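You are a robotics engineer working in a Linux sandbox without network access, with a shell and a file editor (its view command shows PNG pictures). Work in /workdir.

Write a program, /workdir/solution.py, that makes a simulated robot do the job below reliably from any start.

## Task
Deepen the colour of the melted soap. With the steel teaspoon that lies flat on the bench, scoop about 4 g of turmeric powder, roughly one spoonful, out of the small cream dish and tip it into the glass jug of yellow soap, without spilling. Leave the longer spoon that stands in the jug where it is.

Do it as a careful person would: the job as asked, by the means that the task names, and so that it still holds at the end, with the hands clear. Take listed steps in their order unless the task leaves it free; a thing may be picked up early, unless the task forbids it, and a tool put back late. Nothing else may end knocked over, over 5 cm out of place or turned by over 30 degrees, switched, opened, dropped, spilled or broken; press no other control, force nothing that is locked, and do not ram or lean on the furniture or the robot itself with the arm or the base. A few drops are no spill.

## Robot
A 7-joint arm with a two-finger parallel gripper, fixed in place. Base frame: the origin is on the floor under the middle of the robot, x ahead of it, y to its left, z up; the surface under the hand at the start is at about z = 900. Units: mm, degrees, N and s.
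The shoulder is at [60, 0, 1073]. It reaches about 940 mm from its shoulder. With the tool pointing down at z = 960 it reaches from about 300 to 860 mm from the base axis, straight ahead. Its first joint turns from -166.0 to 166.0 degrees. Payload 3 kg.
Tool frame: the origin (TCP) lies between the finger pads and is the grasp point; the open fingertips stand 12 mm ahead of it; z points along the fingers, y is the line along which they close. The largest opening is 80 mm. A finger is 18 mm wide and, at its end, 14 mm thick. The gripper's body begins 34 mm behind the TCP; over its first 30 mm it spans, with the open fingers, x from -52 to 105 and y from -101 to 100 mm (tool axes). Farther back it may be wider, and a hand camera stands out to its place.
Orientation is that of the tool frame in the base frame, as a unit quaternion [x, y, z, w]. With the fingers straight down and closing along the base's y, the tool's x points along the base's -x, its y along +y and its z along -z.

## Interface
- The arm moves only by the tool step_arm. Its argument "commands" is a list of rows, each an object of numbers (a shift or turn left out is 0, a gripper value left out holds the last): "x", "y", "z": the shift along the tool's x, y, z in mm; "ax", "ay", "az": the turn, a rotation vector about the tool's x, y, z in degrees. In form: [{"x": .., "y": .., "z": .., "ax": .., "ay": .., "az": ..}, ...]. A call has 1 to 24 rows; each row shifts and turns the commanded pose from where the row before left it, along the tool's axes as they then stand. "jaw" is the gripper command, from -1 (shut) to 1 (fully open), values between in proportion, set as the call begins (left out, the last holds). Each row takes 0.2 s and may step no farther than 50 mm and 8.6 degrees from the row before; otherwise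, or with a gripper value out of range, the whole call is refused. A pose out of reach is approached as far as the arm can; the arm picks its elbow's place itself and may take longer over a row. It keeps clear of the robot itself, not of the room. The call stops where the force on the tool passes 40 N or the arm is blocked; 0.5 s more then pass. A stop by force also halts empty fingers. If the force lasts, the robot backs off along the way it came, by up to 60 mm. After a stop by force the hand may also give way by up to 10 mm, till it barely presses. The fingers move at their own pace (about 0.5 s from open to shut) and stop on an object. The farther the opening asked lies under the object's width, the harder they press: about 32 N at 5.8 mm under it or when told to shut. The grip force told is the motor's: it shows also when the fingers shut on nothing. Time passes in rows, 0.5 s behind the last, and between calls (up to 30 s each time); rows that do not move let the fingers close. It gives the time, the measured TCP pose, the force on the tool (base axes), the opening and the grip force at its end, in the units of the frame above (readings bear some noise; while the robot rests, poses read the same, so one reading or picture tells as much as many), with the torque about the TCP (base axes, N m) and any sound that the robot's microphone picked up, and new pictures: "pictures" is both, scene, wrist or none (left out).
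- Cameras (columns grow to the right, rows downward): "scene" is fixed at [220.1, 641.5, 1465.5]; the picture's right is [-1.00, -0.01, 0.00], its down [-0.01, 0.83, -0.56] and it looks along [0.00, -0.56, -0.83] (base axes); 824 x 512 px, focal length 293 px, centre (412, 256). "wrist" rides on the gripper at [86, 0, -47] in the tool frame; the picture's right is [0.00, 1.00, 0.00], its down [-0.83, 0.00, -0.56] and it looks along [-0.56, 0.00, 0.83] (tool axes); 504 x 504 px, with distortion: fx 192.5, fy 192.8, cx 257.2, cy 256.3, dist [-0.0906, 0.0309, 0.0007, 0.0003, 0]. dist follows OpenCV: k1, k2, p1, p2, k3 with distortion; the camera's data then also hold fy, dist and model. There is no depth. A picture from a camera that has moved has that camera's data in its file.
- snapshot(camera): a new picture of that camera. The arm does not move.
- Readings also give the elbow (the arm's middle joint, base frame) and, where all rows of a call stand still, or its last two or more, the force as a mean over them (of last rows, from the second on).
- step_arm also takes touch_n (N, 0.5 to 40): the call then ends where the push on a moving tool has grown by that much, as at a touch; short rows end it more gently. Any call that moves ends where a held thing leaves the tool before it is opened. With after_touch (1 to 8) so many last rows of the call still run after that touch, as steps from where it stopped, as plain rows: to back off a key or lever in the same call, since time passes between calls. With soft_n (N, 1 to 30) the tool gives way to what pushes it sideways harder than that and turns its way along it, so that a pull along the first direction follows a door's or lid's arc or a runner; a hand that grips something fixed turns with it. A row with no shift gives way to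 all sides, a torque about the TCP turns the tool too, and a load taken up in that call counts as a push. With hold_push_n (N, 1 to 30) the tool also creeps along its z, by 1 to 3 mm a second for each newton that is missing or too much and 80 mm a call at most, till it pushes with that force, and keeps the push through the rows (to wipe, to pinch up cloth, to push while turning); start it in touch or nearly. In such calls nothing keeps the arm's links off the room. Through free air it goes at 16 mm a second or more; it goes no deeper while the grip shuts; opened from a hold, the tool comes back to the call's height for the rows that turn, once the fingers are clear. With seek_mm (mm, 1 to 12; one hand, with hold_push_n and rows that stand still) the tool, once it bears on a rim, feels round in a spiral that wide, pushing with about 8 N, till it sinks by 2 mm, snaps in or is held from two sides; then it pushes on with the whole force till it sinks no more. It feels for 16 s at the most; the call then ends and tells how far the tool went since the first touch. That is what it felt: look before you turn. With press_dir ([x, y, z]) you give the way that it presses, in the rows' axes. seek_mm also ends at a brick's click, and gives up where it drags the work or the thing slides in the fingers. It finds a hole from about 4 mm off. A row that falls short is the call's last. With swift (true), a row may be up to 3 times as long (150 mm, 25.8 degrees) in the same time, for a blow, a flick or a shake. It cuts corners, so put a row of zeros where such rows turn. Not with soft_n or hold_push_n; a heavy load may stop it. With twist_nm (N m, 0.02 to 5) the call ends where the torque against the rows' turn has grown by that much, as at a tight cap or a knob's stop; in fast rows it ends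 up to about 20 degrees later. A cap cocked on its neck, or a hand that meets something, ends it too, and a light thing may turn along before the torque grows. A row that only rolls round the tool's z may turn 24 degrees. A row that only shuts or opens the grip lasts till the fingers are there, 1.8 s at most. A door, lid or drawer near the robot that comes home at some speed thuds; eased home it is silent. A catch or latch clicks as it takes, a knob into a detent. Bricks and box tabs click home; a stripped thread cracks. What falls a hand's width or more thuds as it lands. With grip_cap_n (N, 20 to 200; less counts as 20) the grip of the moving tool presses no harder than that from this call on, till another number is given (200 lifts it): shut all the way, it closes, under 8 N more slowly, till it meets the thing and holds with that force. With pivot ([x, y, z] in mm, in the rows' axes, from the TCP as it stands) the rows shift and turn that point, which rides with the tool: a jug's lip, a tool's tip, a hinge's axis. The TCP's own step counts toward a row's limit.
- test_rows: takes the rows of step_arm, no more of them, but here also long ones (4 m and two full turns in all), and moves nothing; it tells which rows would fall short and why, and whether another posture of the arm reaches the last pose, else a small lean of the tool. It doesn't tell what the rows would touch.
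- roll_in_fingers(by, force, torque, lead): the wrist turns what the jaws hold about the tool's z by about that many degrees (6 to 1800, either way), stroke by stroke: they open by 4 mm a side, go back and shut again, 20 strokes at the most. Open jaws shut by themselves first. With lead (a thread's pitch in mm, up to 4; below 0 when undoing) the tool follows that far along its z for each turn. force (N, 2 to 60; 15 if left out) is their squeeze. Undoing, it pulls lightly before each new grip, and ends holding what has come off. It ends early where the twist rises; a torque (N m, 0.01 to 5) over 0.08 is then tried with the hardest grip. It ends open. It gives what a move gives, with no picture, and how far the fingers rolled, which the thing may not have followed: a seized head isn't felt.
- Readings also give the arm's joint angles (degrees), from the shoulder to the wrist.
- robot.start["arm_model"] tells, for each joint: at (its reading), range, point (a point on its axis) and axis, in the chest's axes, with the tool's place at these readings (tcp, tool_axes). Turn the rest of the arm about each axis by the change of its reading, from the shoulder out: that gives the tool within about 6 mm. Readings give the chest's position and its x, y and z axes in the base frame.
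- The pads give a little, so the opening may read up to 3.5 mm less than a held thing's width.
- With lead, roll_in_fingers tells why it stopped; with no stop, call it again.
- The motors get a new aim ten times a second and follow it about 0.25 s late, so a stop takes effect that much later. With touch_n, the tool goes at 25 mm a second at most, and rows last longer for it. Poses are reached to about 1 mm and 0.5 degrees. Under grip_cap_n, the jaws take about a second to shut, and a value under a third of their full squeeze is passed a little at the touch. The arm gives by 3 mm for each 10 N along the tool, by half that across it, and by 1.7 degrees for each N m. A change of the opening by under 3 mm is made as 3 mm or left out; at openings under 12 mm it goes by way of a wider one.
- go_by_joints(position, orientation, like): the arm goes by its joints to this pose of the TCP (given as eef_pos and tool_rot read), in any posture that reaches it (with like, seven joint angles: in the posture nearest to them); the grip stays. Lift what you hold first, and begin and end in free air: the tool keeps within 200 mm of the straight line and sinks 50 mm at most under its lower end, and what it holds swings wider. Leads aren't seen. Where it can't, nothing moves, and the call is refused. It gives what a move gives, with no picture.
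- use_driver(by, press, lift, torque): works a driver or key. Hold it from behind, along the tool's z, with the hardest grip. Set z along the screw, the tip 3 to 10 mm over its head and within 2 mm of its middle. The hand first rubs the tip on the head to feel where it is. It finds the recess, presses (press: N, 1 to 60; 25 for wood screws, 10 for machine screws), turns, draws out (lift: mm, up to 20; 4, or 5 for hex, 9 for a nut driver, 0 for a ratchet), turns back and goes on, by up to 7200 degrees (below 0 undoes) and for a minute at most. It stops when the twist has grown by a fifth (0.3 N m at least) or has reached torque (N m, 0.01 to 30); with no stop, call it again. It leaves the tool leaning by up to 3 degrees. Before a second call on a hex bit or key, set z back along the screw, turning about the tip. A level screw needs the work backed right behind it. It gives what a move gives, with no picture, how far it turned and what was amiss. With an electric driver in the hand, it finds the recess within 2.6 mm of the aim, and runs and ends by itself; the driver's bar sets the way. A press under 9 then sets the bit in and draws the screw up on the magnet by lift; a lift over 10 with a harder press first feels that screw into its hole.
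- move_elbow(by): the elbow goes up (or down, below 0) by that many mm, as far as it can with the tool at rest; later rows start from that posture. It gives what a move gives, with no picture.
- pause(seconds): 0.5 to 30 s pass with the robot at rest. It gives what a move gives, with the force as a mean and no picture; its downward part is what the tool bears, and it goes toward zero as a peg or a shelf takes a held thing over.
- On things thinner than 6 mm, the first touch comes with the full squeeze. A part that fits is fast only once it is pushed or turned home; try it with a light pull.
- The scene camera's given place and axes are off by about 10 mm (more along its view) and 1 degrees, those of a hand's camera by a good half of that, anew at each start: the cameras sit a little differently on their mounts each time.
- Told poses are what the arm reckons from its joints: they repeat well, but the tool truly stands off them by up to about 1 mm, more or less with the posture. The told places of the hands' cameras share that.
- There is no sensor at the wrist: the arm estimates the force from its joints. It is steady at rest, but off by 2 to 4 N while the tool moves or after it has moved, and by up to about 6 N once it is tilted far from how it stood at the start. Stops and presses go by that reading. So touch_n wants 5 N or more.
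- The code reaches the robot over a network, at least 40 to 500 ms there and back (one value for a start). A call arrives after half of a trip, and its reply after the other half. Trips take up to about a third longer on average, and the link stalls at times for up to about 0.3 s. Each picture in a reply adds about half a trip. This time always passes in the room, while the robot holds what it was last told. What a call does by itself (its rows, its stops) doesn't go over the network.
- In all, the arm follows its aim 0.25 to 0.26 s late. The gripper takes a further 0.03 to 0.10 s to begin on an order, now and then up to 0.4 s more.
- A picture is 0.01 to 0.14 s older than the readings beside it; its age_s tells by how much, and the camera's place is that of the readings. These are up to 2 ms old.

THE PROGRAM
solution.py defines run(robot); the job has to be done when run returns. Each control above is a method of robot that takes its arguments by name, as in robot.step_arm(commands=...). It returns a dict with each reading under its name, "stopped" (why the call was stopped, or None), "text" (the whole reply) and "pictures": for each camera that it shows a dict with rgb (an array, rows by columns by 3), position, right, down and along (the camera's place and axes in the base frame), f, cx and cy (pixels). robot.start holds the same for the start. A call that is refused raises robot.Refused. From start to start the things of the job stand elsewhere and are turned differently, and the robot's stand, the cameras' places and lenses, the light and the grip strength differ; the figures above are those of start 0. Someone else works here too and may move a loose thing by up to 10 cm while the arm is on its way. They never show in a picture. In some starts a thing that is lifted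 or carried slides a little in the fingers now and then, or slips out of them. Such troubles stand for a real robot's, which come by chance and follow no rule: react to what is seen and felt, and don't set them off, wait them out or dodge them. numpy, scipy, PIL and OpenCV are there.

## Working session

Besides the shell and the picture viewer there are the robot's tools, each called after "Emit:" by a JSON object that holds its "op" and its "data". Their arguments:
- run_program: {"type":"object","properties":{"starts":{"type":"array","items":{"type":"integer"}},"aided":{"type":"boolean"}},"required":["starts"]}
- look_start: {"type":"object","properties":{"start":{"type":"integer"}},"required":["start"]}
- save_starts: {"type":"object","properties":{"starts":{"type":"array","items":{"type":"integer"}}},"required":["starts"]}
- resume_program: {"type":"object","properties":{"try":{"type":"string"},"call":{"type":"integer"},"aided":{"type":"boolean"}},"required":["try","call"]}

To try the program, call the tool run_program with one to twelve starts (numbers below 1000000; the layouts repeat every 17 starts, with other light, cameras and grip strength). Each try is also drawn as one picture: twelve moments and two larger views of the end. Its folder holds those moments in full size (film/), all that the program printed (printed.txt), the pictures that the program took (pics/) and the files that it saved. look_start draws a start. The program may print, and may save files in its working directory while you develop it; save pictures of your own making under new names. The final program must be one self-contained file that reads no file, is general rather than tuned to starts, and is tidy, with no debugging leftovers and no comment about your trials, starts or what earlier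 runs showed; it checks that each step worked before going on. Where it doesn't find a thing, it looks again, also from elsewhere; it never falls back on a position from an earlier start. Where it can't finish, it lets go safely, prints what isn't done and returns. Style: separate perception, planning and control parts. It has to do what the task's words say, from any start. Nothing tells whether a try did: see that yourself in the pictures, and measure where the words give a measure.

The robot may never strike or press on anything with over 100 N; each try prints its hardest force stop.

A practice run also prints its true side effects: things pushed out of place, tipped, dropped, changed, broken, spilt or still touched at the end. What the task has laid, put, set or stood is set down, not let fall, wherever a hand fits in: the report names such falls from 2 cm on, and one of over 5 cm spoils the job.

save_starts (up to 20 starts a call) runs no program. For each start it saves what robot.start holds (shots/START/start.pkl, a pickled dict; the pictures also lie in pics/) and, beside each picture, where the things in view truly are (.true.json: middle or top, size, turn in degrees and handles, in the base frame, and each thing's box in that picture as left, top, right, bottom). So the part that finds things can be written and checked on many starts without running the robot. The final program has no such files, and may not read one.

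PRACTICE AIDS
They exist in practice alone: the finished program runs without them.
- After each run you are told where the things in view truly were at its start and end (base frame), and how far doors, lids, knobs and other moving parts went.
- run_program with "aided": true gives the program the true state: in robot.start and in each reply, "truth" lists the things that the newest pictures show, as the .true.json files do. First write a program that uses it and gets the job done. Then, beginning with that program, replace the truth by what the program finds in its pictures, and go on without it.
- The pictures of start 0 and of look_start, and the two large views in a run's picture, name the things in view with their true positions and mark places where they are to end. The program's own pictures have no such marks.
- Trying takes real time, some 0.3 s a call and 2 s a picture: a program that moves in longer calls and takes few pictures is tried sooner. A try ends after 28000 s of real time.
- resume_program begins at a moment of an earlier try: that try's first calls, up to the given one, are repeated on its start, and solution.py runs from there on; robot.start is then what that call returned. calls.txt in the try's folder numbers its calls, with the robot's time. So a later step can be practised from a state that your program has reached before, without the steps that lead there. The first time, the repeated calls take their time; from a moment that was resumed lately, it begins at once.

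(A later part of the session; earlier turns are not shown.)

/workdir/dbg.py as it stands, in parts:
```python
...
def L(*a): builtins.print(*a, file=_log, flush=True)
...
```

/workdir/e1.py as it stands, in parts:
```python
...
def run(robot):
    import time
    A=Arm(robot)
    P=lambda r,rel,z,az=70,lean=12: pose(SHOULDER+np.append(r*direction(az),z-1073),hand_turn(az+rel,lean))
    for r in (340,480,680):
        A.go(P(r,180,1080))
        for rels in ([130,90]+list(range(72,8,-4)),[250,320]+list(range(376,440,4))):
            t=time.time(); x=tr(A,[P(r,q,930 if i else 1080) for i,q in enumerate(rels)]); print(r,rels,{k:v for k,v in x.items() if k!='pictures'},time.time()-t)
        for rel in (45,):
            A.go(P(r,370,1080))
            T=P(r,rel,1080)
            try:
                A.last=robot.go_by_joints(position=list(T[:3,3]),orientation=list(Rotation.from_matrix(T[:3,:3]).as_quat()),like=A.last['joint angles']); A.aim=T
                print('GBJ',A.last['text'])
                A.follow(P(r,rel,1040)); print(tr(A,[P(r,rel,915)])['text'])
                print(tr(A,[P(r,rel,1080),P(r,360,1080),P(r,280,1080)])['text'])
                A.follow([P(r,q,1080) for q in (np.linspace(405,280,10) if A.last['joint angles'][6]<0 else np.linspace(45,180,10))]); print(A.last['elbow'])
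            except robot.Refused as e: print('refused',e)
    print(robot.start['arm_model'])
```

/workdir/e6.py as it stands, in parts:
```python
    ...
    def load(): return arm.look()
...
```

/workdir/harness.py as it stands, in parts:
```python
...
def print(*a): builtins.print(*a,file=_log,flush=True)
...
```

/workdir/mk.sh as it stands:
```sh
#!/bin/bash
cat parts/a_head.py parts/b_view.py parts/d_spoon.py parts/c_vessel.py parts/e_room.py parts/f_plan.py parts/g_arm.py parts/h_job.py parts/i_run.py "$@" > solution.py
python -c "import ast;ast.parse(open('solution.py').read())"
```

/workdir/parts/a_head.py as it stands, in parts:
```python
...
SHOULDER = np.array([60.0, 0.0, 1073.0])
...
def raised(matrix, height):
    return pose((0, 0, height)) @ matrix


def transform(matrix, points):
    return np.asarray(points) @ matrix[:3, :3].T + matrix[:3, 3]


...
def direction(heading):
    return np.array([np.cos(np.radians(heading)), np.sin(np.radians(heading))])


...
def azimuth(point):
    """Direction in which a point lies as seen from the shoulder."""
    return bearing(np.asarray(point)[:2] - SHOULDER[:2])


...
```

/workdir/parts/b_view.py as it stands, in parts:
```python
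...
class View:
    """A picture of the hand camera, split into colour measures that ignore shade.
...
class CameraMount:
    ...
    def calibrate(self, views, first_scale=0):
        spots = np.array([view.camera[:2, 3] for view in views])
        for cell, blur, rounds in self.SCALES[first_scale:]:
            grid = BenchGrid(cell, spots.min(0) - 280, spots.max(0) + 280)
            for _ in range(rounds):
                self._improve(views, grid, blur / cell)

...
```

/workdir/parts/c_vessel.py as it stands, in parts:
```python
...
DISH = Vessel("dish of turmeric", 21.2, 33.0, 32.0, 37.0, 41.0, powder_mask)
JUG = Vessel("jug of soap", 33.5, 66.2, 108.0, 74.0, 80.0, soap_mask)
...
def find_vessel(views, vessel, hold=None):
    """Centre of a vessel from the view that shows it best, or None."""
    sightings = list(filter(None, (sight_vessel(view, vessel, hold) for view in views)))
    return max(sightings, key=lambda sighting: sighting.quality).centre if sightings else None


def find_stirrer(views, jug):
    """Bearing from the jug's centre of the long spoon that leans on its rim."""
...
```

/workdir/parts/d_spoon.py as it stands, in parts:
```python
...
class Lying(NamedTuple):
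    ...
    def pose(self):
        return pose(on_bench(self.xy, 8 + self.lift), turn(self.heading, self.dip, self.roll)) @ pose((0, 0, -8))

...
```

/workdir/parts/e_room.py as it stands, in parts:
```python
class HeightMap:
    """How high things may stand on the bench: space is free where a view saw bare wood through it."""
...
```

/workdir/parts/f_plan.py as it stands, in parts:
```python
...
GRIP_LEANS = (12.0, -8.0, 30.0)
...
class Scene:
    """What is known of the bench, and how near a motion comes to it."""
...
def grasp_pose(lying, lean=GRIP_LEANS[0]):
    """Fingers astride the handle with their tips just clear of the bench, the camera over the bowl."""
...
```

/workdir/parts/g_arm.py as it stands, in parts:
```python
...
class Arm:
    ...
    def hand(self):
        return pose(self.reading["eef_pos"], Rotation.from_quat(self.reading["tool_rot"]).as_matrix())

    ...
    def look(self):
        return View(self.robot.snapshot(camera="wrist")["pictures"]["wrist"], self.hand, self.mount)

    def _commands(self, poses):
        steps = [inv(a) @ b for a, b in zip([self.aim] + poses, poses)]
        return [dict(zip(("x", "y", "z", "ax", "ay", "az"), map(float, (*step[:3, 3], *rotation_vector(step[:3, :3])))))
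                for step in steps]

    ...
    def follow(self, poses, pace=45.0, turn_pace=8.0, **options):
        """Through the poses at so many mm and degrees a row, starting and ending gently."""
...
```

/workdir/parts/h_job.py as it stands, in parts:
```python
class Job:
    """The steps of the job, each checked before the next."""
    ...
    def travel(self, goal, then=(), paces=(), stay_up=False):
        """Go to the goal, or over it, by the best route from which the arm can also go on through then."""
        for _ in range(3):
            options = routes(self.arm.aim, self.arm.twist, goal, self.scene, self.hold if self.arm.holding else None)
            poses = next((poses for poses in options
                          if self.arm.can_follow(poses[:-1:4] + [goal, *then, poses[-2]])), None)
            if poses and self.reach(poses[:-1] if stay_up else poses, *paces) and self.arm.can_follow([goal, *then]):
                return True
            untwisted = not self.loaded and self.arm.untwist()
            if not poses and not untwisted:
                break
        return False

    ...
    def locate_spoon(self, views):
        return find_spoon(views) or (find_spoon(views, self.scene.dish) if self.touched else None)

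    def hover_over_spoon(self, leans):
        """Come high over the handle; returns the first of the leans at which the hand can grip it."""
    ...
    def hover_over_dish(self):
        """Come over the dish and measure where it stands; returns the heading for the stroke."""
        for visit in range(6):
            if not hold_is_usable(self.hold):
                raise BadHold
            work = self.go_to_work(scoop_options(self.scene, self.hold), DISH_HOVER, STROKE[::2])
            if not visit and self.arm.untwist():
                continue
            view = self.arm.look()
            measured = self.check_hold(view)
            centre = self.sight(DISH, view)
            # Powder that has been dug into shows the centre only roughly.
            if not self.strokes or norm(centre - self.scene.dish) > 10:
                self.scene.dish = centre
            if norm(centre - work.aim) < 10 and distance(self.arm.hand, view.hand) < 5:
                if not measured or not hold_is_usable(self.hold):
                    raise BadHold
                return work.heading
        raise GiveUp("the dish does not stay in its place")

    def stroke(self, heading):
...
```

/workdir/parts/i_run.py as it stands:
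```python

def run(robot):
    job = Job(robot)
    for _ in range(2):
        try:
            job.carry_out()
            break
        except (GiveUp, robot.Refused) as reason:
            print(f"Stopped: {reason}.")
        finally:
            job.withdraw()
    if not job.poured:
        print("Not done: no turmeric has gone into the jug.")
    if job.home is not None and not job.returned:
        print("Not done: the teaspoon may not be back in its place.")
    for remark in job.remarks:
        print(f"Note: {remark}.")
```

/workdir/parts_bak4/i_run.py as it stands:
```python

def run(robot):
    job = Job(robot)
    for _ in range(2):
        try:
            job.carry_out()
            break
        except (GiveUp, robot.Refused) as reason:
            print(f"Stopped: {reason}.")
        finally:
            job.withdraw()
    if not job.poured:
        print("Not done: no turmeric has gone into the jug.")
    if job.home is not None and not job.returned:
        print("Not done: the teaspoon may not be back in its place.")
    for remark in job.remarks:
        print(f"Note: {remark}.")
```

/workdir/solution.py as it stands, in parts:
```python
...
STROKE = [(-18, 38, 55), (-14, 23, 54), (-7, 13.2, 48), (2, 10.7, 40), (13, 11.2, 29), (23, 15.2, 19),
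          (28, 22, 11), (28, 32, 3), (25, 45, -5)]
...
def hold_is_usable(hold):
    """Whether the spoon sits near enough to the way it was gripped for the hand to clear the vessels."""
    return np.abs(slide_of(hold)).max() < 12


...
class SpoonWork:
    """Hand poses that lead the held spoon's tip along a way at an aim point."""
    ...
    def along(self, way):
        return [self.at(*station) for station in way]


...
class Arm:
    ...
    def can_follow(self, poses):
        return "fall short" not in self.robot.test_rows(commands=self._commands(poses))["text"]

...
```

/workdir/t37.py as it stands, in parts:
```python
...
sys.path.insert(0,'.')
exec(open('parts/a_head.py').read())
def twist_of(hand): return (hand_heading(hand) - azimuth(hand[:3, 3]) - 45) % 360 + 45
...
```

```bash
cd /workdir && grep -v NOGO runs/045_start1034/log.txt | grep -v "^untwist False" | tail -n +18 | cut -c1-220; grep -c NOGO runs/045_start1034/log.txt; grep NOGO runs/045_start1034/log.txt | awk '{print $4}' | uniq -c | tr '\n' ';'
```

```text
powder_share 0.00
   step t97.4 n16 [291.6 606.9 980. ] err [-0.1  0.  -0.1] o 6.2 F [-0.5, -0.5, -0.7] j [ 78.  39. -13.] in [20.7  0.2 17.2]  
   step t101.3 n16 [396.9 661.6 980. ] err [-0.2 -0.3 -1.3] o 6.2 F [-2.7, -1.6, 0.2] j [ 76.  39. -23.] in [21.5 -0.1 17. ]  
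go_to_work twist 75 of [375, 365, 355, 345, 335, 325]
  look 4 hoveroverdish ('teasp', [376.0, 677.0, 970.0], 144.0, 3) ('small', [329.0, 709.0, 916.0], 79.0, 0)
measure_hold tip [  0.4  -0.4 -15.4] ypr [0.3 9.1 6.3] q0.98
sight [328.2 709.5]
   step t104.2 n9 [ 387.   666.4 1019.4] err [-0.8  0.5  0.7] o 6.2 F [3.2, 1.9, 1.1] j [ 99.  50. -45.] in [21.   0.4 16.2]  
  look 5 stroke ('teasp', [380.0, 673.0, 994.0], 144.0, 55) ('small', [329.0, 709.0, 916.0], 79.0, 0)
follow_slide same
   step t110.1 n24 [388.7 665.2 941.7] err [-0.3  1.  -0.7] o 6.2 F [-2.3, 0.8, 0.0] j [ 72.  40. -18.] in [18.5  0.3 15.9]  
   step t111.5 n4 [391.  663.5 955. ] err [ 0.3  0.3 -0.2] o 6.2 F [-3.3, -0.9, -0.9] j [ 72.  39. -18.] in [18.7 -0.7 16.1]  
  look 6 stroke ('teasp', [373.0, 678.0, 949.0], 145.0, 7) ('small', [329.0, 709.0, 916.0], 79.0, 0)
powder_share 0.66
   step t116.4 n20 [ 347.7  695.  1039.6] err [-0.1 -0.4 -0.8] o 6.2 F [3.3, 0.6, 1.9] j [ 99.  68. -49.] in [17.3 -0.4 15.7]  
   step t118.1 n5 [ 347.7  694.7 1039.1] err [-0.3  0.4  0.4] o 6.2 F [4.0, 1.3, 3.2] j [ 99.  68. -49.] in [18.4 -0.4 15.1]  
   step t121.5 n14 [391.  663.5 995. ] err [-0.5  0.3 -0.1] o 6.2 F [-2.9, 0.5, 0.6] j [ 73.  37. -20.] in [18.5 -0.2 15.1]  
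  look 7 tipout ('teasp', [372.0, 678.0, 990.0], 145.0, 7) ('small', [329.0, 709.0, 916.0], 79.0, 0)
measure_hold tip [ -3.3  -0.3 -14.5] ypr [0.4 8.9 5.3] q0.94
powder_share 0.00
   step t133.5 n4 [393.7 661.6 980.1] err [-0.3 -0.   0.5] o 6.2 F [-2.0, -0.6, -0.2] j [ 75.  38. -22.] in [18.7  0.1 16.5]  
go_to_work twist 75 of [375, 365, 355, 345, 335, 325]
  look 8 hoveroverdish ('teasp', [376.0, 676.0, 972.0], 145.0, 1) ('small', [329.0, 709.0, 916.0], 79.0, 0)
measure_hold tip [ -3.1  -0.5 -15.1] ypr [0.5 9.2 4.8] q0.94
sight [328.2 709.6]
   step t136.4 n9 [ 385.2  667.6 1016.7] err [-0.2  0.  -0.1] o 6.2 F [2.9, 2.1, 2.8] j [ 98.  51. -44.] in [18.  -0.2 15.2]  
  look 9 stroke ('teasp', [380.0, 672.0, 994.0], 144.0, 54) ('small', [329.0, 709.0, 916.0], 79.0, 0)
follow_slide same
   step t142.3 n24 [385.8 667.1 942.1] err [-0.3  0.8  0.4] o 6.0 F [-2.8, -0.1, -0.2] j [ 71.  40. -16.] in [17.5 -0.3 17. ]  
   step t143.8 n4 [388.2 665.4 955.5] err [-0.2  0.4 -0.5] o 6.0 F [-3.0, -1.0, -0.5] j [ 71.  40. -17.] in [17.6  0.2 15.9]  
  look 10 stroke ('teasp', [370.0, 680.0, 949.0], 144.0, 6) ('small', [329.0, 709.0, 916.0], 79.0, 0)
powder_share 0.68
   step t148.7 n20 [ 347.2  695.2 1036.2] err [ 0.4 -0.8  0.2] o 6.0 F [3.3, 0.4, 3.1] j [ 94.  72. -46.] in [17.1 -0.  15.3]  
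   step t150.4 n5 [ 347.4  694.7 1036.3] err [0.5 0.1 0.3] o 6.0 F [4.1, 1.2, 2.7] j [ 96.  73. -51.] in [16.8 -0.  16.2]  
   step t153.8 n14 [388.2 665.4 995.5] err [0.6 0.4 0.6] o 6.2 F [-2.4, -0.4, -1.3] j [ 75.  38. -23.] in [13.6  0.3 18.5]  
  look 11 tipout ('teasp', [373.0, 679.0, 986.0], 143.0, 3) ('small', [329.0, 709.0, 916.0], 79.0, 0)
measure_hold tip [-10.2  -0.4 -30.8] ypr [ 0.4 19.5  1.2] q0.99
powder_share 0.00
scoop RAISED BadHold()
168
      8 270->375;      8 270->377;      8 270->75;      8 270->377;      8 270->366;      8 270->354;      8 270->343;      8 270->332;      8 270->321;      8 270->310;      8 270->300;      8 270->289;      8 79->375;      8 79->376;      8 79->75;      8 79->376;      8 79->365;      8 79->354;      8 79->343;      8 79->332;      8 79->321;
```

```bash
cd /workdir && python - <<'EOF'
p='parts/h_job.py'; s=open(p).read()
old='''                if not measured or not hold_is_usable(self.hold):
                    raise BadHold
                return work.heading
'''
new='''                if not measured or not hold_is_usable(self.hold):
                    raise BadHold
                if self.arm.can_follow(SpoonWork(self.scene.dish, work.heading, self.hold).along(STROKE[::2])):
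                    return work.heading
'''
assert old in s
s=s.replace(old,new)
open(p,'w').write(s)
p='parts/i_run.py'; s=open(p).read()
s=s.replace("for _ in range(2):","for _ in range(3):")
open(p,'w').write(s)
EOF
sed -n '/def hover_over_dish/,/def stroke/p' parts/h_job.py; rm -rf parts_bak5; cp -r parts parts_bak5; ./mk.sh && md5sum solution.py && awk 'length>120' solution.py | wc -l && wc -l solution.py
```

```text
    def hover_over_dish(self):
        """Come over the dish and measure where it stands; returns the heading for the stroke."""
        for visit in range(6):
            if not hold_is_usable(self.hold):
                raise BadHold
            work = self.go_to_work(scoop_options(self.scene, self.hold), DISH_HOVER, STROKE[::2])
            if not visit and self.arm.untwist():
                continue
            view = self.arm.look()
            measured = self.check_hold(view)
            centre = self.sight(DISH, view)
            # Powder that has been dug into shows the centre only roughly.
            if not self.strokes or norm(centre - self.scene.dish) > 10:
                self.scene.dish = centre
            if norm(centre - work.aim) < 10 and distance(self.arm.hand, view.hand) < 5:
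                if not measured or not hold_is_usable(self.hold):
                    raise BadHold
                if self.arm.can_follow(SpoonWork(self.scene.dish, work.heading, self.hold).along(STROKE[::2])):
                    return work.heading
        raise GiveUp("the dish does not stay in its place")

    def stroke(self, heading):
6afbfd8b8f4c3e58a71c628ccb42af5f  solution.py
0
1418 solution.py
```

Emit:
{"op": "run_program", "data": {"starts": [1055,1068,1054,1056,1062,1059]}}

```text
start 1055: the program ran to its end; ended at 85 s after 62 calls; force stops 0; side effects: none; picture: runs/046_start1055/film.png
truly, at the start (base frame, mm): teaspoon middle [308.0, 288.0, 907.0], turned 31.0 degrees; small dish middle [359.0, 542.0, 916.0], turned -161.0 degrees; glass measuring jug middle [558.0, 390.0, 954.0], turned 151.0 degrees; stirring spoon middle [567.0, 425.0, 965.0], turned -147.0 degrees; kitchen scale tare button middle [208.0, 604.0, 919.0], slid to -0.0 (shut 0.0, open 2.0); lemongrass oil bottle middle [645.0, 450.0, 939.0], turned -35.0 degrees
truly, at the end (base frame, mm): teaspoon middle [251.0, 296.0, 907.0], turned 36.0 degrees; small dish middle [359.0, 542.0, 916.0], turned -161.0 degrees; glass measuring jug middle [558.0, 390.0, 954.0], turned 151.0 degrees; kitchen scale tare button middle [208.0, 604.0, 919.0], slid to -0.0 (shut 0.0, open 2.0); stirring spoon middle [567.0, 425.0, 965.0], turned -147.0 degrees
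truly, parts that move: kitchen scale tare button slides from 0 (shut) to 2 (open) mm: -0 at the start, -0 to -0 on the way, -0 at the end; spray button slides from 0 (shut) to 6 (open) mm: -0 at the start, -0 to -0 on the way, -0 at the end; microwave start button slides from 0 (shut) to 2 (open) mm: -0 at the start, -0 to -0 on the way, -0 at the end; microwave time dial turns from 0 (shut) to 330 (open) degrees: 0 at the start, 0 to 0 on the way, 0 at the end; microwave stop button slides from 0 (shut) to 2 (open) mm: -0 at the start, -0 to -0 on the way, -0 at the end

start 1068: the program crashed; ended at 103 s after 186 calls; force stops 0; side effects: none; picture: runs/046_start1068/film.png
truly, at the start (base frame, mm): teaspoon middle [52.0, 692.0, 907.0], turned -78.0 degrees; small dish middle [329.0, 709.0, 916.0], turned 79.0 degrees; glass measuring jug middle [558.0, 532.0, 954.0], turned 152.0 degrees; kitchen scale tare button middle [208.0, 745.0, 919.0], slid to -0.0 (shut 0.0, open 2.0)
truly, at the end (base frame, mm): teaspoon middle [-22.0, 756.0, 907.0], turned -76.0 degrees; small dish middle [329.0, 709.0, 916.0], turned 79.0 degrees; glass measuring jug middle [558.0, 532.0, 954.0], turned 152.0 degrees; microwave start button middle [86.0, 1005.0, 946.0], slid to -0.0 (shut 0.0, open 2.0); kitchen scale tare button middle [208.0, 745.0, 919.0], slid to -0.0 (shut 0.0, open 2.0); kitchen scale middle [229.0, 845.0, 909.0], turned -45.0 degrees; microwave door middle [-80.0, 1194.0, 1041.0], turned to 0.0 degrees (shut 0.0, open 100.0)
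truly, parts that move: kitchen scale tare button slides from 0 (shut) to 2 (open) mm: -0 at the start, -0 to -0 on the way, -0 at the end; microwave start button slides from 0 (shut) to 2 (open) mm: -0 at the start, -0 to -0 on the way, -0 at the end; microwave stop button slides from 0 (shut) to 2 (open) mm: -0 at the start, -0 to -0 on the way, -0 at the end; microwave door turns from 0 (shut) to 100 (open) degrees: 0 at the start, 0 to 0 on the way, 0 at the end; microwave time dial turns from 0 (shut) to 330 (open) degrees: 0 at the start, 0 to 0 on the way, 0 at the end
Stopped: the hand cannot get at the teaspoon.
Stopped: the hand cannot get at the teaspoon.
Traceback (most recent call last):
  File "solution.py", line 1407, in run
    job.carry_out()
    ~~~~~~~~~~~~~^^
  File "solution.py", line 1373, in carry_out
    self.survey()
    ~~~~~~~~~~~^^
  File "solution.py", line 1117, in survey
    self.arm.mount.calibrate(views)
    ~~~~~~~~~~~~~~~~~~~~~~~~^^^^^^^
  File "solution.py", line 232, in calibrate
    grid = BenchGrid(cell, spots.min(0) - 280, spots.max(0) + 280)
                           ~~~~~~~~~^^^
ValueError: zero-size array to reduction operation minimum which has no identity

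start 1054: the program ran to its end; ended at 94 s after 55 calls; force stops 0; side effects: none; picture: runs/046_start1054/film.png
truly, at the start (base frame, mm): teaspoon middle [92.0, 574.0, 907.0], turned -75.0 degrees; small dish middle [373.0, 630.0, 916.0], turned 153.0 degrees; glass measuring jug middle [558.0, 390.0, 954.0], turned 151.0 degrees; stirring spoon middle [567.0, 425.0, 965.0], turned -147.0 degrees; lemongrass oil bottle middle [645.0, 450.0, 939.0], turned -35.0 degrees; kitchen scale tare button middle [208.0, 604.0, 919.0], slid to -0.0 (shut 0.0, open 2.0)
truly, at the end (base frame, mm): teaspoon middle [92.0, 575.0, 907.0], turned -75.0 degrees; small dish middle [373.0, 630.0, 916.0], turned 153.0 degrees; glass measuring jug middle [558.0, 390.0, 954.0], turned 151.0 degrees; kitchen scale tare button middle [208.0, 604.0, 919.0], slid to -0.0 (shut 0.0, open 2.0); kitchen scale middle [230.0, 704.0, 909.0], turned -45.0 degrees; microwave time dial middle [64.0, 873.0, 1046.0], turned to 0.0 degrees (shut 0.0, open 330.0); microwave start button middle [86.0, 864.0, 946.0], slid to -0.0 (shut 0.0, open 2.0); microwave stop button middle [55.0, 895.0, 946.0], slid to -0.0 (shut 0.0, open 2.0); cube of soap base middle [365.0, 828.0, 916.0], turned -45.0 degrees; cube of soap base middle [365.0, 873.0, 916.0], turned -42.0 degrees; soap base tub middle [354.0, 884.0, 925.0], turned -45.0 degrees; cube of soap base middle [388.0, 850.0, 916.0], turned -51.0 degrees; cube of soap base middle [343.0, 896.0, 916.0], turned -38.0 degrees; cube of soap base middle [320.0, 918.0, 916.0], turned -37.0 degrees
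truly, parts that move: kitchen scale tare button slides from 0 (shut) to 2 (open) mm: -0 at the start, -0 to -0 on the way, -0 at the end; spray button slides from 0 (shut) to 6 (open) mm: -0 at the start, -0 to -0 on the way, -0 at the end; microwave start button slides from 0 (shut) to 2 (open) mm: -0 at the start, -0 to -0 on the way, -0 at the end; microwave time dial turns from 0 (shut) to 330 (open) degrees: 0 at the start, 0 to 0 on the way, 0 at the end; microwave stop button slides from 0 (shut) to 2 (open) mm: -0 at the start, -0 to -0 on the way, -0 at the end

start 1056: the program ran to its end; ended at 88 s after 51 calls; force stops 0; side effects: none; picture: runs/046_start1056/film.png
truly, at the start (base frame, mm): teaspoon middle [76.0, 714.0, 907.0], turned 83.0 degrees; small dish middle [335.0, 670.0, 916.0], turned 138.0 degrees; glass measuring jug middle [593.0, 496.0, 954.0], turned 151.0 degrees; stirring spoon middle [602.0, 531.0, 965.0], turned -147.0 degrees; kitchen scale tare button middle [243.0, 710.0, 919.0], slid to -0.0 (shut 0.0, open 2.0)
truly, at the end (base frame, mm): teaspoon middle [68.0, 698.0, 907.0], turned 79.0 degrees; small dish middle [335.0, 670.0, 916.0], turned 138.0 degrees; glass measuring jug middle [593.0, 496.0, 954.0], turned 151.0 degrees; kitchen scale tare button middle [243.0, 710.0, 919.0], slid to -0.0 (shut 0.0, open 2.0); microwave time dial middle [100.0, 979.0, 1046.0], turned to 0.0 degrees (shut 0.0, open 330.0); kitchen scale middle [265.0, 810.0, 909.0], turned -45.0 degrees; microwave start button middle [122.0, 970.0, 946.0], slid to -0.0 (shut 0.0, open 2.0); microwave stop button middle [91.0, 1001.0, 946.0], slid to -0.0 (shut 0.0, open 2.0)
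truly, parts that move: kitchen scale tare button slides from 0 (shut) to 2 (open) mm: -0 at the start, -0 to -0 on the way, -0 at the end; microwave time dial turns from 0 (shut) to 330 (open) degrees: 0 at the start, 0 to 0 on the way, 0 at the end; microwave start button slides from 0 (shut) to 2 (open) mm: -0 at the start, -0 to -0 on the way, -0 at the end; microwave stop button slides from 0 (shut) to 2 (open) mm: -0 at the start, -0 to -0 on the way, -0 at the end; spray button slides from 0 (shut) to 6 (open) mm: -0 at the start, -0 to -0 on the way, -0 at the end

start 1062: the program ran to its end; ended at 138 s after 90 calls; force stops 0; side effects: none; picture: runs/046_start1062/film.png
truly, at the start (base frame, mm): teaspoon middle [338.0, 352.0, 907.0], turned -150.0 degrees; small dish middle [599.0, 216.0, 916.0], turned 22.0 degrees; glass measuring jug middle [671.0, -69.0, 954.0], turned 106.0 degrees; soap mould middle [605.0, -325.0, 914.0], turned -90.0 degrees; stirring spoon middle [701.0, -51.0, 965.0], turned 168.0 degrees; soap mould middle [705.0, -325.0, 914.0], turned -90.0 degrees; soap mould middle [605.0, -450.0, 914.0], turned -90.0 degrees; lemongrass oil bottle middle [774.0, -88.0, 939.0], turned -80.0 degrees; spray button middle [865.0, -275.0, 1035.0], slid to -0.0 (shut 0.0, open 6.0); soap mould middle [705.0, -450.0, 914.0], turned -90.0 degrees
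truly, at the end (base frame, mm): teaspoon middle [373.0, 241.0, 907.0], turned 170.0 degrees; small dish middle [599.0, 216.0, 916.0], turned 22.0 degrees; glass measuring jug middle [671.0, -69.0, 954.0], turned 106.0 degrees; kitchen scale tare button middle [574.0, 330.0, 919.0], slid to -0.0 (shut 0.0, open 2.0); kitchen scale middle [660.0, 385.0, 909.0], turned -90.0 degrees; stirring spoon middle [701.0, -51.0, 965.0], turned 168.0 degrees
truly, parts that move: spray button slides from 0 (shut) to 6 (open) mm: -0 at the start, -0 to -0 on the way, -0 at the end; kitchen scale tare button slides from 0 (shut) to 2 (open) mm: -0 at the start, -0 to -0 on the way, -0 at the end; microwave time dial turns from 0 (shut) to 330 (open) degrees: 0 at the start, 0 to 0 on the way, 0 at the end; microwave start button slides from 0 (shut) to 2 (open) mm: -0 at the start, -0 to -0 on the way, -0 at the end; microwave stop button slides from 0 (shut) to 2 (open) mm: -0 at the start, -0 to -0 on the way, -0 at the end

start 1059: the program ran to its end; ended at 178 s after 94 calls; force stops 0; side effects: none; picture: runs/046_start1059/film.png
truly, at the start (base frame, mm): teaspoon middle [124.0, 517.0, 907.0], turned -132.0 degrees; small dish middle [365.0, 711.0, 916.0], turned -154.0 degrees; glass measuring jug middle [558.0, 532.0, 954.0], turned 151.0 degrees
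truly, at the end (base frame, mm): teaspoon middle [124.0, 519.0, 907.0], turned -133.0 degrees; small dish middle [365.0, 711.0, 916.0], turned -154.0 degrees; glass measuring jug middle [558.0, 532.0, 954.0], turned 151.0 degrees; kitchen scale middle [230.0, 845.0, 909.0], turned -45.0 degrees
truly, parts that move: kitchen scale tare button slides from 0 (shut) to 2 (open) mm: -0 at the start, -0 to -0 on the way, -0 at the end; microwave time dial turns from 0 (shut) to 330 (open) degrees: 0 at the start, 0 to 0 on the way, 0 at the end; microwave start button slides from 0 (shut) to 2 (open) mm: -0 at the start, -0 to -0 on the way, -0 at the end
```

View /workdir/runs/046_start1068/film.png

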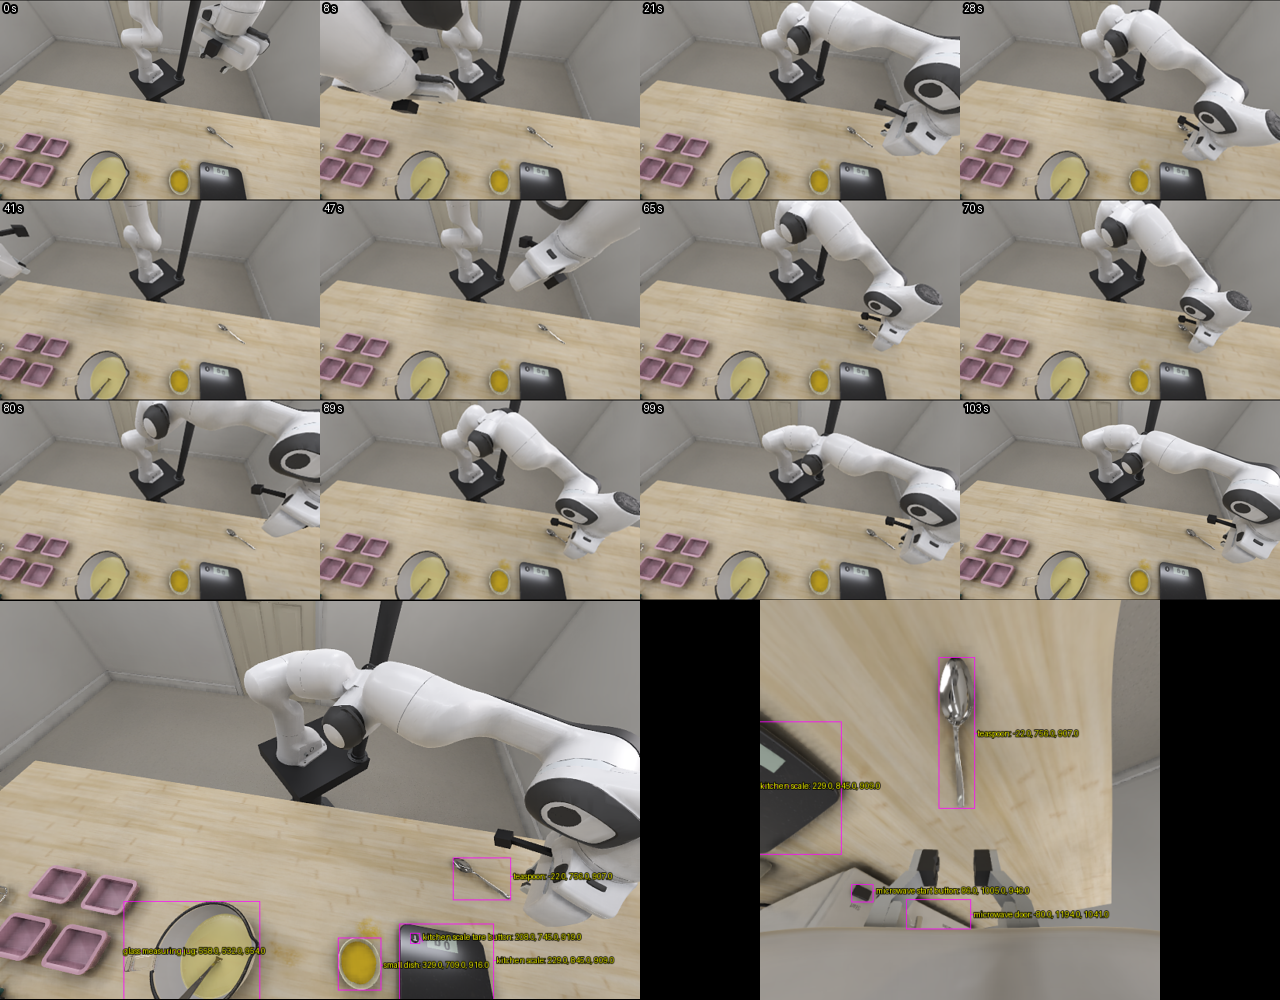

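```bash
cd /workdir && awk '{print $4}' runs/046_start1068/calls.txt | uniq -c | tr '\n' ';'; echo; grep -v test_rows runs/046_start1068/calls.txt | tr '\n' ';'; ls runs/046_start1068/pics | grep png; sed -n '/def calibrate/,/^class \|^def /p' parts/b_view.py
```

```text
      1 test_rows;      1 step_arm;      1 test_rows;      1 snapshot;      1 test_rows;      1 step_arm;      1 test_rows;      1 snapshot;      1 test_rows;      1 step_arm;      1 test_rows;      1 snapshot;      1 test_rows;      1 step_arm;      1 test_rows;      1 snapshot;      1 step_arm;      1 test_rows;      1 step_arm;      1 test_rows;      1 snapshot;      1 step_arm;      1 snapshot;      1 step_arm;      1 snapshot;     24 test_rows;      1 step_arm;      1 test_rows;      1 step_arm;      1 test_rows;      1 snapshot;      1 test_rows;      1 step_arm;      1 test_rows;      1 snapshot;      1 test_rows;      1 step_arm;      1 test_rows;      1 snapshot;      1 test_rows;      1 step_arm;      1 test_rows;      1 snapshot;      1 step_arm;      9 test_rows;      1 step_arm;      1 test_rows;      1 snapshot;      1 step_arm;      1 snapshot;      3 step_arm;     25 test_rows;      2 step_arm;      1 snapshot;      1 step_arm;      9 test_rows;      1 step_arm;      1 test_rows;      1 snapshot;      1 step_arm;      1 snapshot;      1 step_arm;     24 test_rows;      1 step_arm;     32 test_rows;      1 step_arm;
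2 4.4 s step_arm;4 4.7 s snapshot;6 7.6 s step_arm;8 7.8 s snapshot;10 10.7 s step_arm;12 11.0 s snapshot;14 14.1 s step_arm;16 14.3 s snapshot;17 18.4 s step_arm;19 21.4 s step_arm;21 21.6 s snapshot;22 27.7 s step_arm;23 27.8 s snapshot;24 31.1 s step_arm;25 31.3 s snapshot;50 36.1 s step_arm;52 41.1 s step_arm;54 41.3 s snapshot;56 44.2 s step_arm;58 44.4 s snapshot;60 47.3 s step_arm;62 47.6 s snapshot;64 50.7 s step_arm;66 51.0 s snapshot;67 54.3 s step_arm;77 58.8 s step_arm;79 59.1 s snapshot;80 65.1 s step_arm;81 65.3 s snapshot;82 69.1 s step_arm;83 70.2 s step_arm;84 71.8 s step_arm;110 77.0 s step_arm;111 79.0 s step_arm;112 79.2 s snapshot;113 80.5 s step_arm;123 83.2 s step_arm;125 83.4 s snapshot;126 89.3 s step_arm;127 89.4 s snapshot;128 92.3 s step_arm;153 97.2 s step_arm;186 102.5 s step_arm;000_scene.png
000_wrist.png
004_wrist.png
009_wrist.png
013_wrist.png
018_wrist.png
024_wrist.png
027_wrist.png
029_wrist.png
060_wrist.png
064_wrist.png
069_wrist.png
073_wrist.png
087_wrist.png
090_wrist.png
123_wrist.png
137_wrist.png
140_wrist.png
    def calibrate(self, views, first_scale=0):
        spots = np.array([view.camera[:2, 3] for view in views])
        for cell, blur, rounds in self.SCALES[first_scale:]:
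            grid = BenchGrid(cell, spots.min(0) - 280, spots.max(0) + 280)
            for _ in range(rounds):
                self._improve(views, grid, blur / cell)

    def _improve(self, views, grid, blur):
        grain, weight = map(np.array, zip(*[self._grain(view, grid, blur) for view in views]))
        shared = weight.sum(0) >= 2
        if shared.sum() < 200:
            return
        points, weight = grid.points()[shared], weight[:, shared]
        slopes = np.array([self._slopes(view, image, grid.cell, shared, points)
                           for view, image in zip(views, grain)])
        grain = grain[:, shared]
        share = weight / weight.sum(0)
        misfit = grain - (share * grain).sum(0)
        slopes = slopes - (share[..., None] * slopes).sum(0)
        spread = 1.48 * np.median(np.abs(misfit[weight > 0]))
        trust = weight / (1 + (misfit / (2 * spread)) ** 2) / (spread * 4 * blur) ** 2
        normal = np.einsum("vp,vpi,vpj->ij", trust, slopes, slopes, optimize=True)
        pull = np.einsum("vp,vpi,vp->i", trust, slopes, misfit, optimize=True)
        self.offset = self.offset - np.linalg.solve(normal + np.diag(self.PRIOR ** -2),
                                                    pull + self.offset * self.PRIOR ** -2)
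        self.agreement = 1 - (weight * misfit ** 2 / (1 - share + 1e-6)).sum() / (weight * grain ** 2).sum()

    @staticmethod
    def _grain(view, grid, blur):
        """Band-passed warmth of the bare wood, and where it is valid."""
        bare = ndimage.binary_erosion(view.wood & ~view.glare, iterations=3)
        warmth, valid = grid.from_above(view, [view.warmth, bare], last_row=View.FINGER_ROW)
        valid = (valid > 0.99) & (np.hypot(grid.x - view.camera[0, 3], grid.y - view.camera[1, 3])
                                  < 1.4 * (view.camera[2, 3] - BENCH_Z))
        fine, wide = [smooth(warmth * valid, s) / np.maximum(smooth(valid, s), 1e-3) for s in (blur, 3 * blur)]
        return fine - wide, (smooth(valid, 2 * blur) > 0.93).astype(np.float32)

    @staticmethod
    def _slopes(view, grain, cell, shared, points):
        """Change of the grain at each bench point for a small shift and turn of the camera."""
        camera = view.camera
        ray = points - camera[:3, 3]
        along_y, along_x = [slope[shared] for slope in np.gradient(grain, cell)]
        rise = -(along_x * ray[:, 0] + along_y * ray[:, 1]) / ray[:, 2]
        push = -np.column_stack([along_x, along_y, rise])
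        return np.hstack([push @ camera[:3, :3], np.cross(ray, push) @ camera[:3, :3]])
```

```bash
cd /workdir && cat > e12.py <<'EOF'

import json
from PIL import Image
def _setup(job, d, names):
    views = []
    for n in names:
        pic = json.load(open(f'/workdir/runs/{d}/pics/{n}_wrist.json')); pic['rgb'] = np.array(Image.open(f'/workdir/runs/{d}/pics/{n}_wrist.png').convert('RGB'))
        views.append(View(pic, np.eye(4), job.arm.mount))
    job.views = views; job.arm.mount.calibrate(views)
    jug = find_vessel(views, JUG)
    job.scene = Scene(find_vessel(views, DISH), jug, find_stirrer(views, jug), HeightMap(views))
def run(robot):
    job = Job(robot)
    _setup(job, '046_start1068', ['004', '009', '013', '018'])
    L(robot.start['eef_pos'], robot.start['joint angles'])
    job.lying = job.locate_spoon([job.arm.look()])
    L(job.lying)
    try: job.hover_over_spoon(GRIP_LEANS)
    except GiveUp as e: L(e)
    inward = pose((*(-150 * direction(azimuth(job.arm.aim[:3, 3]))), -50)) @ job.arm.aim
    job.arm.follow([inward])
    for lean in (12, 4, -2, -8, -15):
        g = grasp_pose(job.lying, lean)
        L('lean', lean, [(h, 'fall short' not in robot.test_rows(commands=job.arm._commands([raised(g, h)]))['text']) for h in (0, 30, 60, 90, 120, 157)], [round(norm(transform(raised(g, h), (0, 0, -210)) - SHOULDER)) for h in (0, 30, 60, 90, 120, 157)])
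EOF
cat dbg.py e12.py > /tmp/x.py && ./mk.sh /tmp/x.py
```

```text
(no output)
```

Emit:
{"op": "resume_program", "data": {"try": "046_start1068", "call": 25, "aided": true}}

```text
start 1068: the program ran to its end; ended at 42 s after 56 calls; force stops 0; side effects: none; picture: runs/047_start1068/film.png
truly, at the start (base frame, mm): teaspoon middle [52.0, 692.0, 907.0], turned -78.0 degrees; small dish middle [329.0, 709.0, 916.0], turned 79.0 degrees; glass measuring jug middle [558.0, 532.0, 954.0], turned 152.0 degrees; kitchen scale tare button middle [208.0, 745.0, 919.0], slid to -0.0 (shut 0.0, open 2.0)
truly, at the end (base frame, mm): teaspoon middle [-8.0, 714.0, 907.0], turned -77.0 degrees; small dish middle [329.0, 709.0, 916.0], turned 79.0 degrees; glass measuring jug middle [558.0, 532.0, 954.0], turned 152.0 degrees; kitchen scale tare button middle [208.0, 745.0, 919.0], slid to -0.0 (shut 0.0, open 2.0); kitchen scale middle [229.0, 845.0, 909.0], turned -45.0 degrees; microwave start button middle [86.0, 1005.0, 946.0], slid to -0.0 (shut 0.0, open 2.0); microwave stop button middle [55.0, 1036.0, 946.0], slid to -0.0 (shut 0.0, open 2.0)
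truly, parts that move: kitchen scale tare button slides from 0 (shut) to 2 (open) mm: -0 at the start, -0 to -0 on the way, -0 at the end; microwave start button slides from 0 (shut) to 2 (open) mm: -0 at the start, -0 to -0 on the way, -0 at the end; microwave stop button slides from 0 (shut) to 2 (open) mm: -0 at the start, -0 to -0 on the way, -0 at the end
```

```bash
cd /workdir && sed -e 's/(1 is at the shoulder)//; s/; another posture.*//; s/would fall short: //' runs/047_start1068/log.txt | cut -c1-200; cat runs/047_start1068/printed.txt
```

```text
[46.5, 712.9, 1118.2] [87.9, 56.1, 15.4, 23.2, -14.7, 113.0, -8.4]
  look 0 run ('teasp', [-8.0, 714.0, 907.0], -77.0, 3) ('small', [329.0, 709.0, 916.0], 79.0, 0)
Lying(x=np.float64(-8.05804979156953), y=np.float64(715.5315237473648), heading=np.float64(283.4924387166368), roll=np.float64(1.6353242532537184), dip=np.float64(-5.822928288927225e-05), lift=np.floa
   NOGO 9 twist 191->188 row 2, 3, 4, 5, 6, 7, 9 (row 2: the arm is stretched; short by 16.0 mm and 0.0 degrees; no clear posture reaches the last pose from here; it does with the tool turned by [16.0
   NOGO 9 twist 191->188 row 2, 3, 4, 6, 7, 9 (row 2: joint 4 at its end ; short by 11.0 mm and 0.0 degrees; no clear posture reaches the last pose from here; it does with the tool turned by [16.0, 25
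   NOGO 9 twist 191->188 row 2, 3, 4, 5, 6, 7, 9 (row 2: the arm is stretched; short by 40.0 mm and 0.0 degrees; no clear posture reaches the last pose from here; it does with the tool turned by [16.0
   NOGO 9 twist 191->188 row 2, 3, 4, 5, 6, 7, 9 (row 2: joint 4 at its end ; short by 39.0 mm and 0.0 degrees; no clear posture reaches the last pose from here; it does with the tool turned by [16.0,
   NOGO 9 twist 191->188 row 2, 3, 4, 5, 6, 7, 9 (row 2: the arm is stretched; short by 68.0 mm and 0.0 degrees; no clear posture reaches the last pose from here; it does with the tool turned by [16.0
   NOGO 9 twist 191->188 row 2, 3, 4, 5, 6, 7, 9 (row 2: joint 4 at its end ; short by 68.0 mm and 0.0 degrees; no clear posture reaches the last pose from here; it does with the tool turned by [16.0,
   NOGO 9 twist 191->188 row 2, 3, 4, 5, 6, 7, 9 (row 2: the arm is stretched; short by 97.0 mm and 0.0 degrees; no clear posture reaches the last pose from here; it does with the tool turned by [16.0
   NOGO 9 twist 191->188 row 2, 3, 4, 5, 6, 7, 9 (row 2: joint 4 at its end ; short by 96.0 mm and 0.0 degrees; no clear posture reaches the last pose from here; it does with the tool turned by [16.0,
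untwist False [87.9, 56.1, 15.4, 23.2, -14.7, 113.0, -8.4] [46.5, 712.9, 1118.2] None
   NOGO 9 twist 191->188 row 3, 4, 5, 6, 7, 8, 9 (row 3: joint 4 at its end ; short by 13.0 mm and 3.0 degrees
   NOGO 9 twist 191->188 row 2, 3, 4, 5, 6, 7, 8, 9 (row 2: joint 4 at its end ; short by 18.0 mm and 3.0 degrees
   NOGO 9 twist 191->188 row 2, 3, 4 (row 2: the arm is stretched; short by 39.0 mm and 4.0 degrees
   NOGO 9 twist 191->188 row 2, 3, 4, 5, 6, 7, 8, 9 (row 2: joint 4 at its end ; short by 43.0 mm and 3.0 degrees
   NOGO 9 twist 191->188 row 2, 3, 4, 5 (row 2: the arm is stretched; short by 68.0 mm and 4.0 degrees
   NOGO 9 twist 191->188 row 2, 3, 4, 5, 6, 7, 8, 9 (row 2: joint 4 at its end ; short by 71.0 mm and 3.0 degrees
   NOGO 9 twist 191->188 row 2, 3, 4, 5 (row 2: the arm is stretched; short by 97.0 mm and 4.0 degrees
   NOGO 9 twist 191->188 row 2, 3, 4, 5, 6, 7, 8, 9 (row 2: joint 4 at its end ; short by 99.0 mm and 4.0 degrees
untwist False [87.9, 56.1, 15.4, 23.2, -14.7, 113.0, -8.4] [46.5, 712.9, 1118.2] None
   NOGO 9 twist 191->188 row 2, 3, 4, 5, 6, 7, 8, 9 (row 2: the arm is stretched; short by 16.0 mm and 4.0 degrees; no clear posture reaches the last pose from here)
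   NOGO 9 twist 191->188 row 4, 5, 6, 7, 8, 9 (row 4: the arm is stretched; short by 6.0 mm and 1.0 degrees; no clear posture reaches the last pose from here)
   NOGO 9 twist 191->188 row 2, 3, 4, 5, 6, 7, 8, 9 (row 2: the arm is stretched; short by 40.0 mm and 4.0 degrees; no clear posture reaches the last pose from here)
   NOGO 9 twist 191->188 row 2, 3, 4, 5, 6, 7, 8, 9 (row 2: joint 4 at its end ; short by 33.0 mm and 2.0 degrees; no clear posture reaches the last pose from here)
   NOGO 9 twist 191->188 row 2, 3, 4, 5, 6, 7, 8, 9 (row 2: the arm is stretched; short by 69.0 mm and 4.0 degrees; no clear posture reaches the last pose from here)
   NOGO 9 twist 191->188 row 2, 3, 4, 5, 6, 7, 8, 9 (row 2: joint 4 at its end ; short by 64.0 mm and 3.0 degrees; no clear posture reaches the last pose from here)
   NOGO 9 twist 191->188 row 2, 3, 4, 5, 6, 7, 8, 9 (row 2: the arm is stretched; short by 98.0 mm and 4.0 degrees; no clear posture reaches the last pose from here)
   NOGO 9 twist 191->188 row 2, 3, 4, 5, 6, 7, 8, 9 (row 2: joint 4 at its end ; short by 94.0 mm and 3.0 degrees; no clear posture reaches the last pose from here)
untwist False [87.9, 56.1, 15.4, 23.2, -14.7, 113.0, -8.4] [46.5, 712.9, 1118.2] None
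the hand cannot get at the teaspoon
   SHORT t38.1 n6 [  49.3  562.9 1068.2] err [ -1.8 138.1  45.4] o 23.9 F [-1.6, -0.9, -0.4] j [90. 65. 19.]   oulder); short by 24.0 mm and 0.0 degrees) joints allow a turn about the tool's z of: [13
lean 12 [(0, False), (30, False), (60, True), (90, True), (120, True), (157, False)] [787, 789, 793, 797, 803, 811]
lean 4 [(0, False), (30, False), (60, False), (90, False), (120, False), (157, False)] [757, 760, 764, 768, 775, 783]
lean -2 [(0, False), (30, False), (60, False), (90, False), (120, False), (157, False)] [735, 737, 741, 746, 753, 762]
lean -8 [(0, False), (30, False), (60, False), (90, False), (120, False), (157, False)] [712, 715, 719, 724, 731, 740]
lean -15 [(0, False), (30, False), (60, False), (90, False), (120, False), (157, False)] [686, 689, 693, 698, 705, 714]
```

```bash
cd /workdir && cat > t38.py <<'EOF'
import pickle, glob, sys, numpy as np
exec(open('parts/a_head.py').read())
np.set_printoptions(precision=1, suppress=True, linewidth=200)
s=pickle.load(open(sorted(glob.glob('shots/*/start.pkl'))[0],'rb'))
m=s['arm_model']; print(m)
def span(hand, off=88, back=210):
    x,y,z=transform(inv(hand),SHOULDER); return np.hypot(np.hypot(x,y)-off,z+back)
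rows=[]
for f in glob.glob('runs/0[34]*/snap*'):
    r,_=pickle.load(open(f,'rb'))
    if 'joint angles' not in r: continue
    h=pose(r['eef_pos'],Rotation.from_quat(r['tool_rot']).as_matrix()); j=r['joint angles']
    d=np.sqrt(326.6**2+392.8**2+2*326.6*392.8*np.cos(np.radians(j[3]-26.76)))
    rows.append((j[3],d,span(h),np.degrees(np.arccos(-h[2,2])),j[2],j[4], f.split('_')[-1][:-4], f.split('/')[1]))
rows.sort()
print(len(rows))
for r in rows[:45]: print(' '.join(f'{v:.0f}' for v in r[:6]), f'{r[1]-r[2]:.1f}', *r[6:])
a=np.array([r[:6] for r in rows if r[1]>640])
for lo,hi in ((0,20),(20,45),(45,100)):
    k=(a[:,3]>=lo)&(a[:,3]<hi)
    if k.any(): print(lo,hi,k.sum(),np.percentile(a[k,1]-a[k,2],[0,10,50,90,100]))
EOF
python t38.py
```

```text
{'at': [51.75, -21.85, 2.5, 121.62, 0.97, 80.11, 53.88], 'range': [[-164.0, 164.0], [-99.0, 99.0], [-164.0, 164.0], [6.0, 174.0], [-164.0, 164.0], [-33.0, 179.0], [-209.0, 119.0]], 'point': [[60.0, 0.0, 0.0], [60.0, 0.0, 0.0], [-12.8, -92.4, 293.3], [31.7, -30.1, 324.0], [261.8, 287.9, 340.0], [261.8, 287.9, 340.0], [313.7, 359.1, 233.1]], 'axis': [[0.0, 0.0, 1.0], [-0.7853, 0.6191, 0.0], [-0.2304, -0.2923, 0.9281], [-0.8096, 0.5867, -0.0162], [0.5805, 0.7963, -0.17], [-0.808, 0.5891, 0.0005], [0.0007, 0.0018, -1.0]], 'slides': [False, False, False, False, False, False, False], 'tcp': [313.8, 359.3, 133.1], 'tool_axes': [[-1.0, -0.0004, -0.0007], [-0.0004, 1.0, 0.0017], [0.0007, 0.0018, -1.0]]}
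632
23 719 720 12 15 -15 -1.3 run 047_start1068
28 719 720 11 34 -29 -1.0 search 034_start235
35 718 719 11 6 4 -1.4 search 034_start237
46 709 709 12 43 -33 0.0 approachspoon 034_start235
47 708 710 12 7 -6 -1.4 search 041_start1034
48 708 708 40 42 4 -1.0 stroke 033_start226
50 704 706 12 0 -3 -1.4 approachspoon 041_start1034
54 699 700 42 -40 -8 -0.8 stroke 041_start1034
55 698 699 43 31 19 -0.5 stroke 035_start243
55 698 697 12 8 -19 0.1 hoveroverdish 035_start243
56 696 695 12 22 -29 1.2 hoveroverdish 033_start226
56 696 694 21 16 -35 1.8 stroke 033_start226
58 694 695 12 16 1 -1.2 approachspoon 034_start237
58 693 694 12 15 1 -1.1 approachspoon 034_start237
58 692 692 39 21 23 0.2 stroke 045_start1034
60 690 692 12 21 -6 -1.7 search 034_start230
60 690 691 12 2 -4 -1.3 approachspoon 041_start1034
62 686 686 25 -5 -22 0.4 tipout 045_start1034
62 686 686 45 71 -17 -0.1 stroke 034_start235
62 686 684 28 11 -31 1.5 tipout 035_start240
62 685 684 28 11 -32 1.3 hoveroverjug 035_start240
62 685 680 12 47 -49 5.4 hoveroverdish 034_start235
62 685 684 17 4 -21 1.1 stroke 035_start243
63 683 681 12 44 -35 2.3 approachspoon 034_start235
64 682 682 44 71 -18 0.4 stroke 034_start235
65 681 675 17 45 -51 5.7 tipout 034_start235
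65 680 680 12 1 -13 0.1 hoveroverdish 045_start1034
65 679 678 25 -6 -22 1.1 stroke 045_start1034
66 679 678 39 22 22 0.6 stroke 034_start234
66 678 679 34 -44 -2 -0.4 stroke 045_start1034
66 678 677 43 71 -19 0.5 stroke 034_start235
66 678 679 12 -1 -1 -1.1 approachspoon 041_start1034
66 677 671 16 43 -51 5.7 stroke 034_start235
67 676 669 18 45 -53 6.5 tipout 034_start235
67 675 669 17 43 -52 5.9 stroke 034_start235
67 675 670 11 48 -50 5.6 hoveroverdish 034_start235
67 675 673 10 41 -33 2.4 laydown 034_start235
67 675 670 11 48 -49 5.4 hoveroverdish 034_start235
68 673 674 12 12 -10 -0.8 laydown 038_start1017
68 673 674 34 -45 -1 -1.1 stroke 045_start1034
69 672 664 18 44 -54 7.2 stroke 034_start235
70 670 669 21 12 -27 1.3 tipout 033_start226
70 670 671 12 15 4 -1.5 search 034_start237
70 669 671 12 28 -8 -1.3 approachspoon 034_start230
70 669 669 10 6 6 -0.5 laydown 034_start237
0 20 53 [-1.7 -1.4  0.1  5.7  7.4]
20 45 34 [-2.1 -1.1  1.3  5.7  7.6]
45 100 2 [-0.1  0.5  3.3  6.1  6.8]
```

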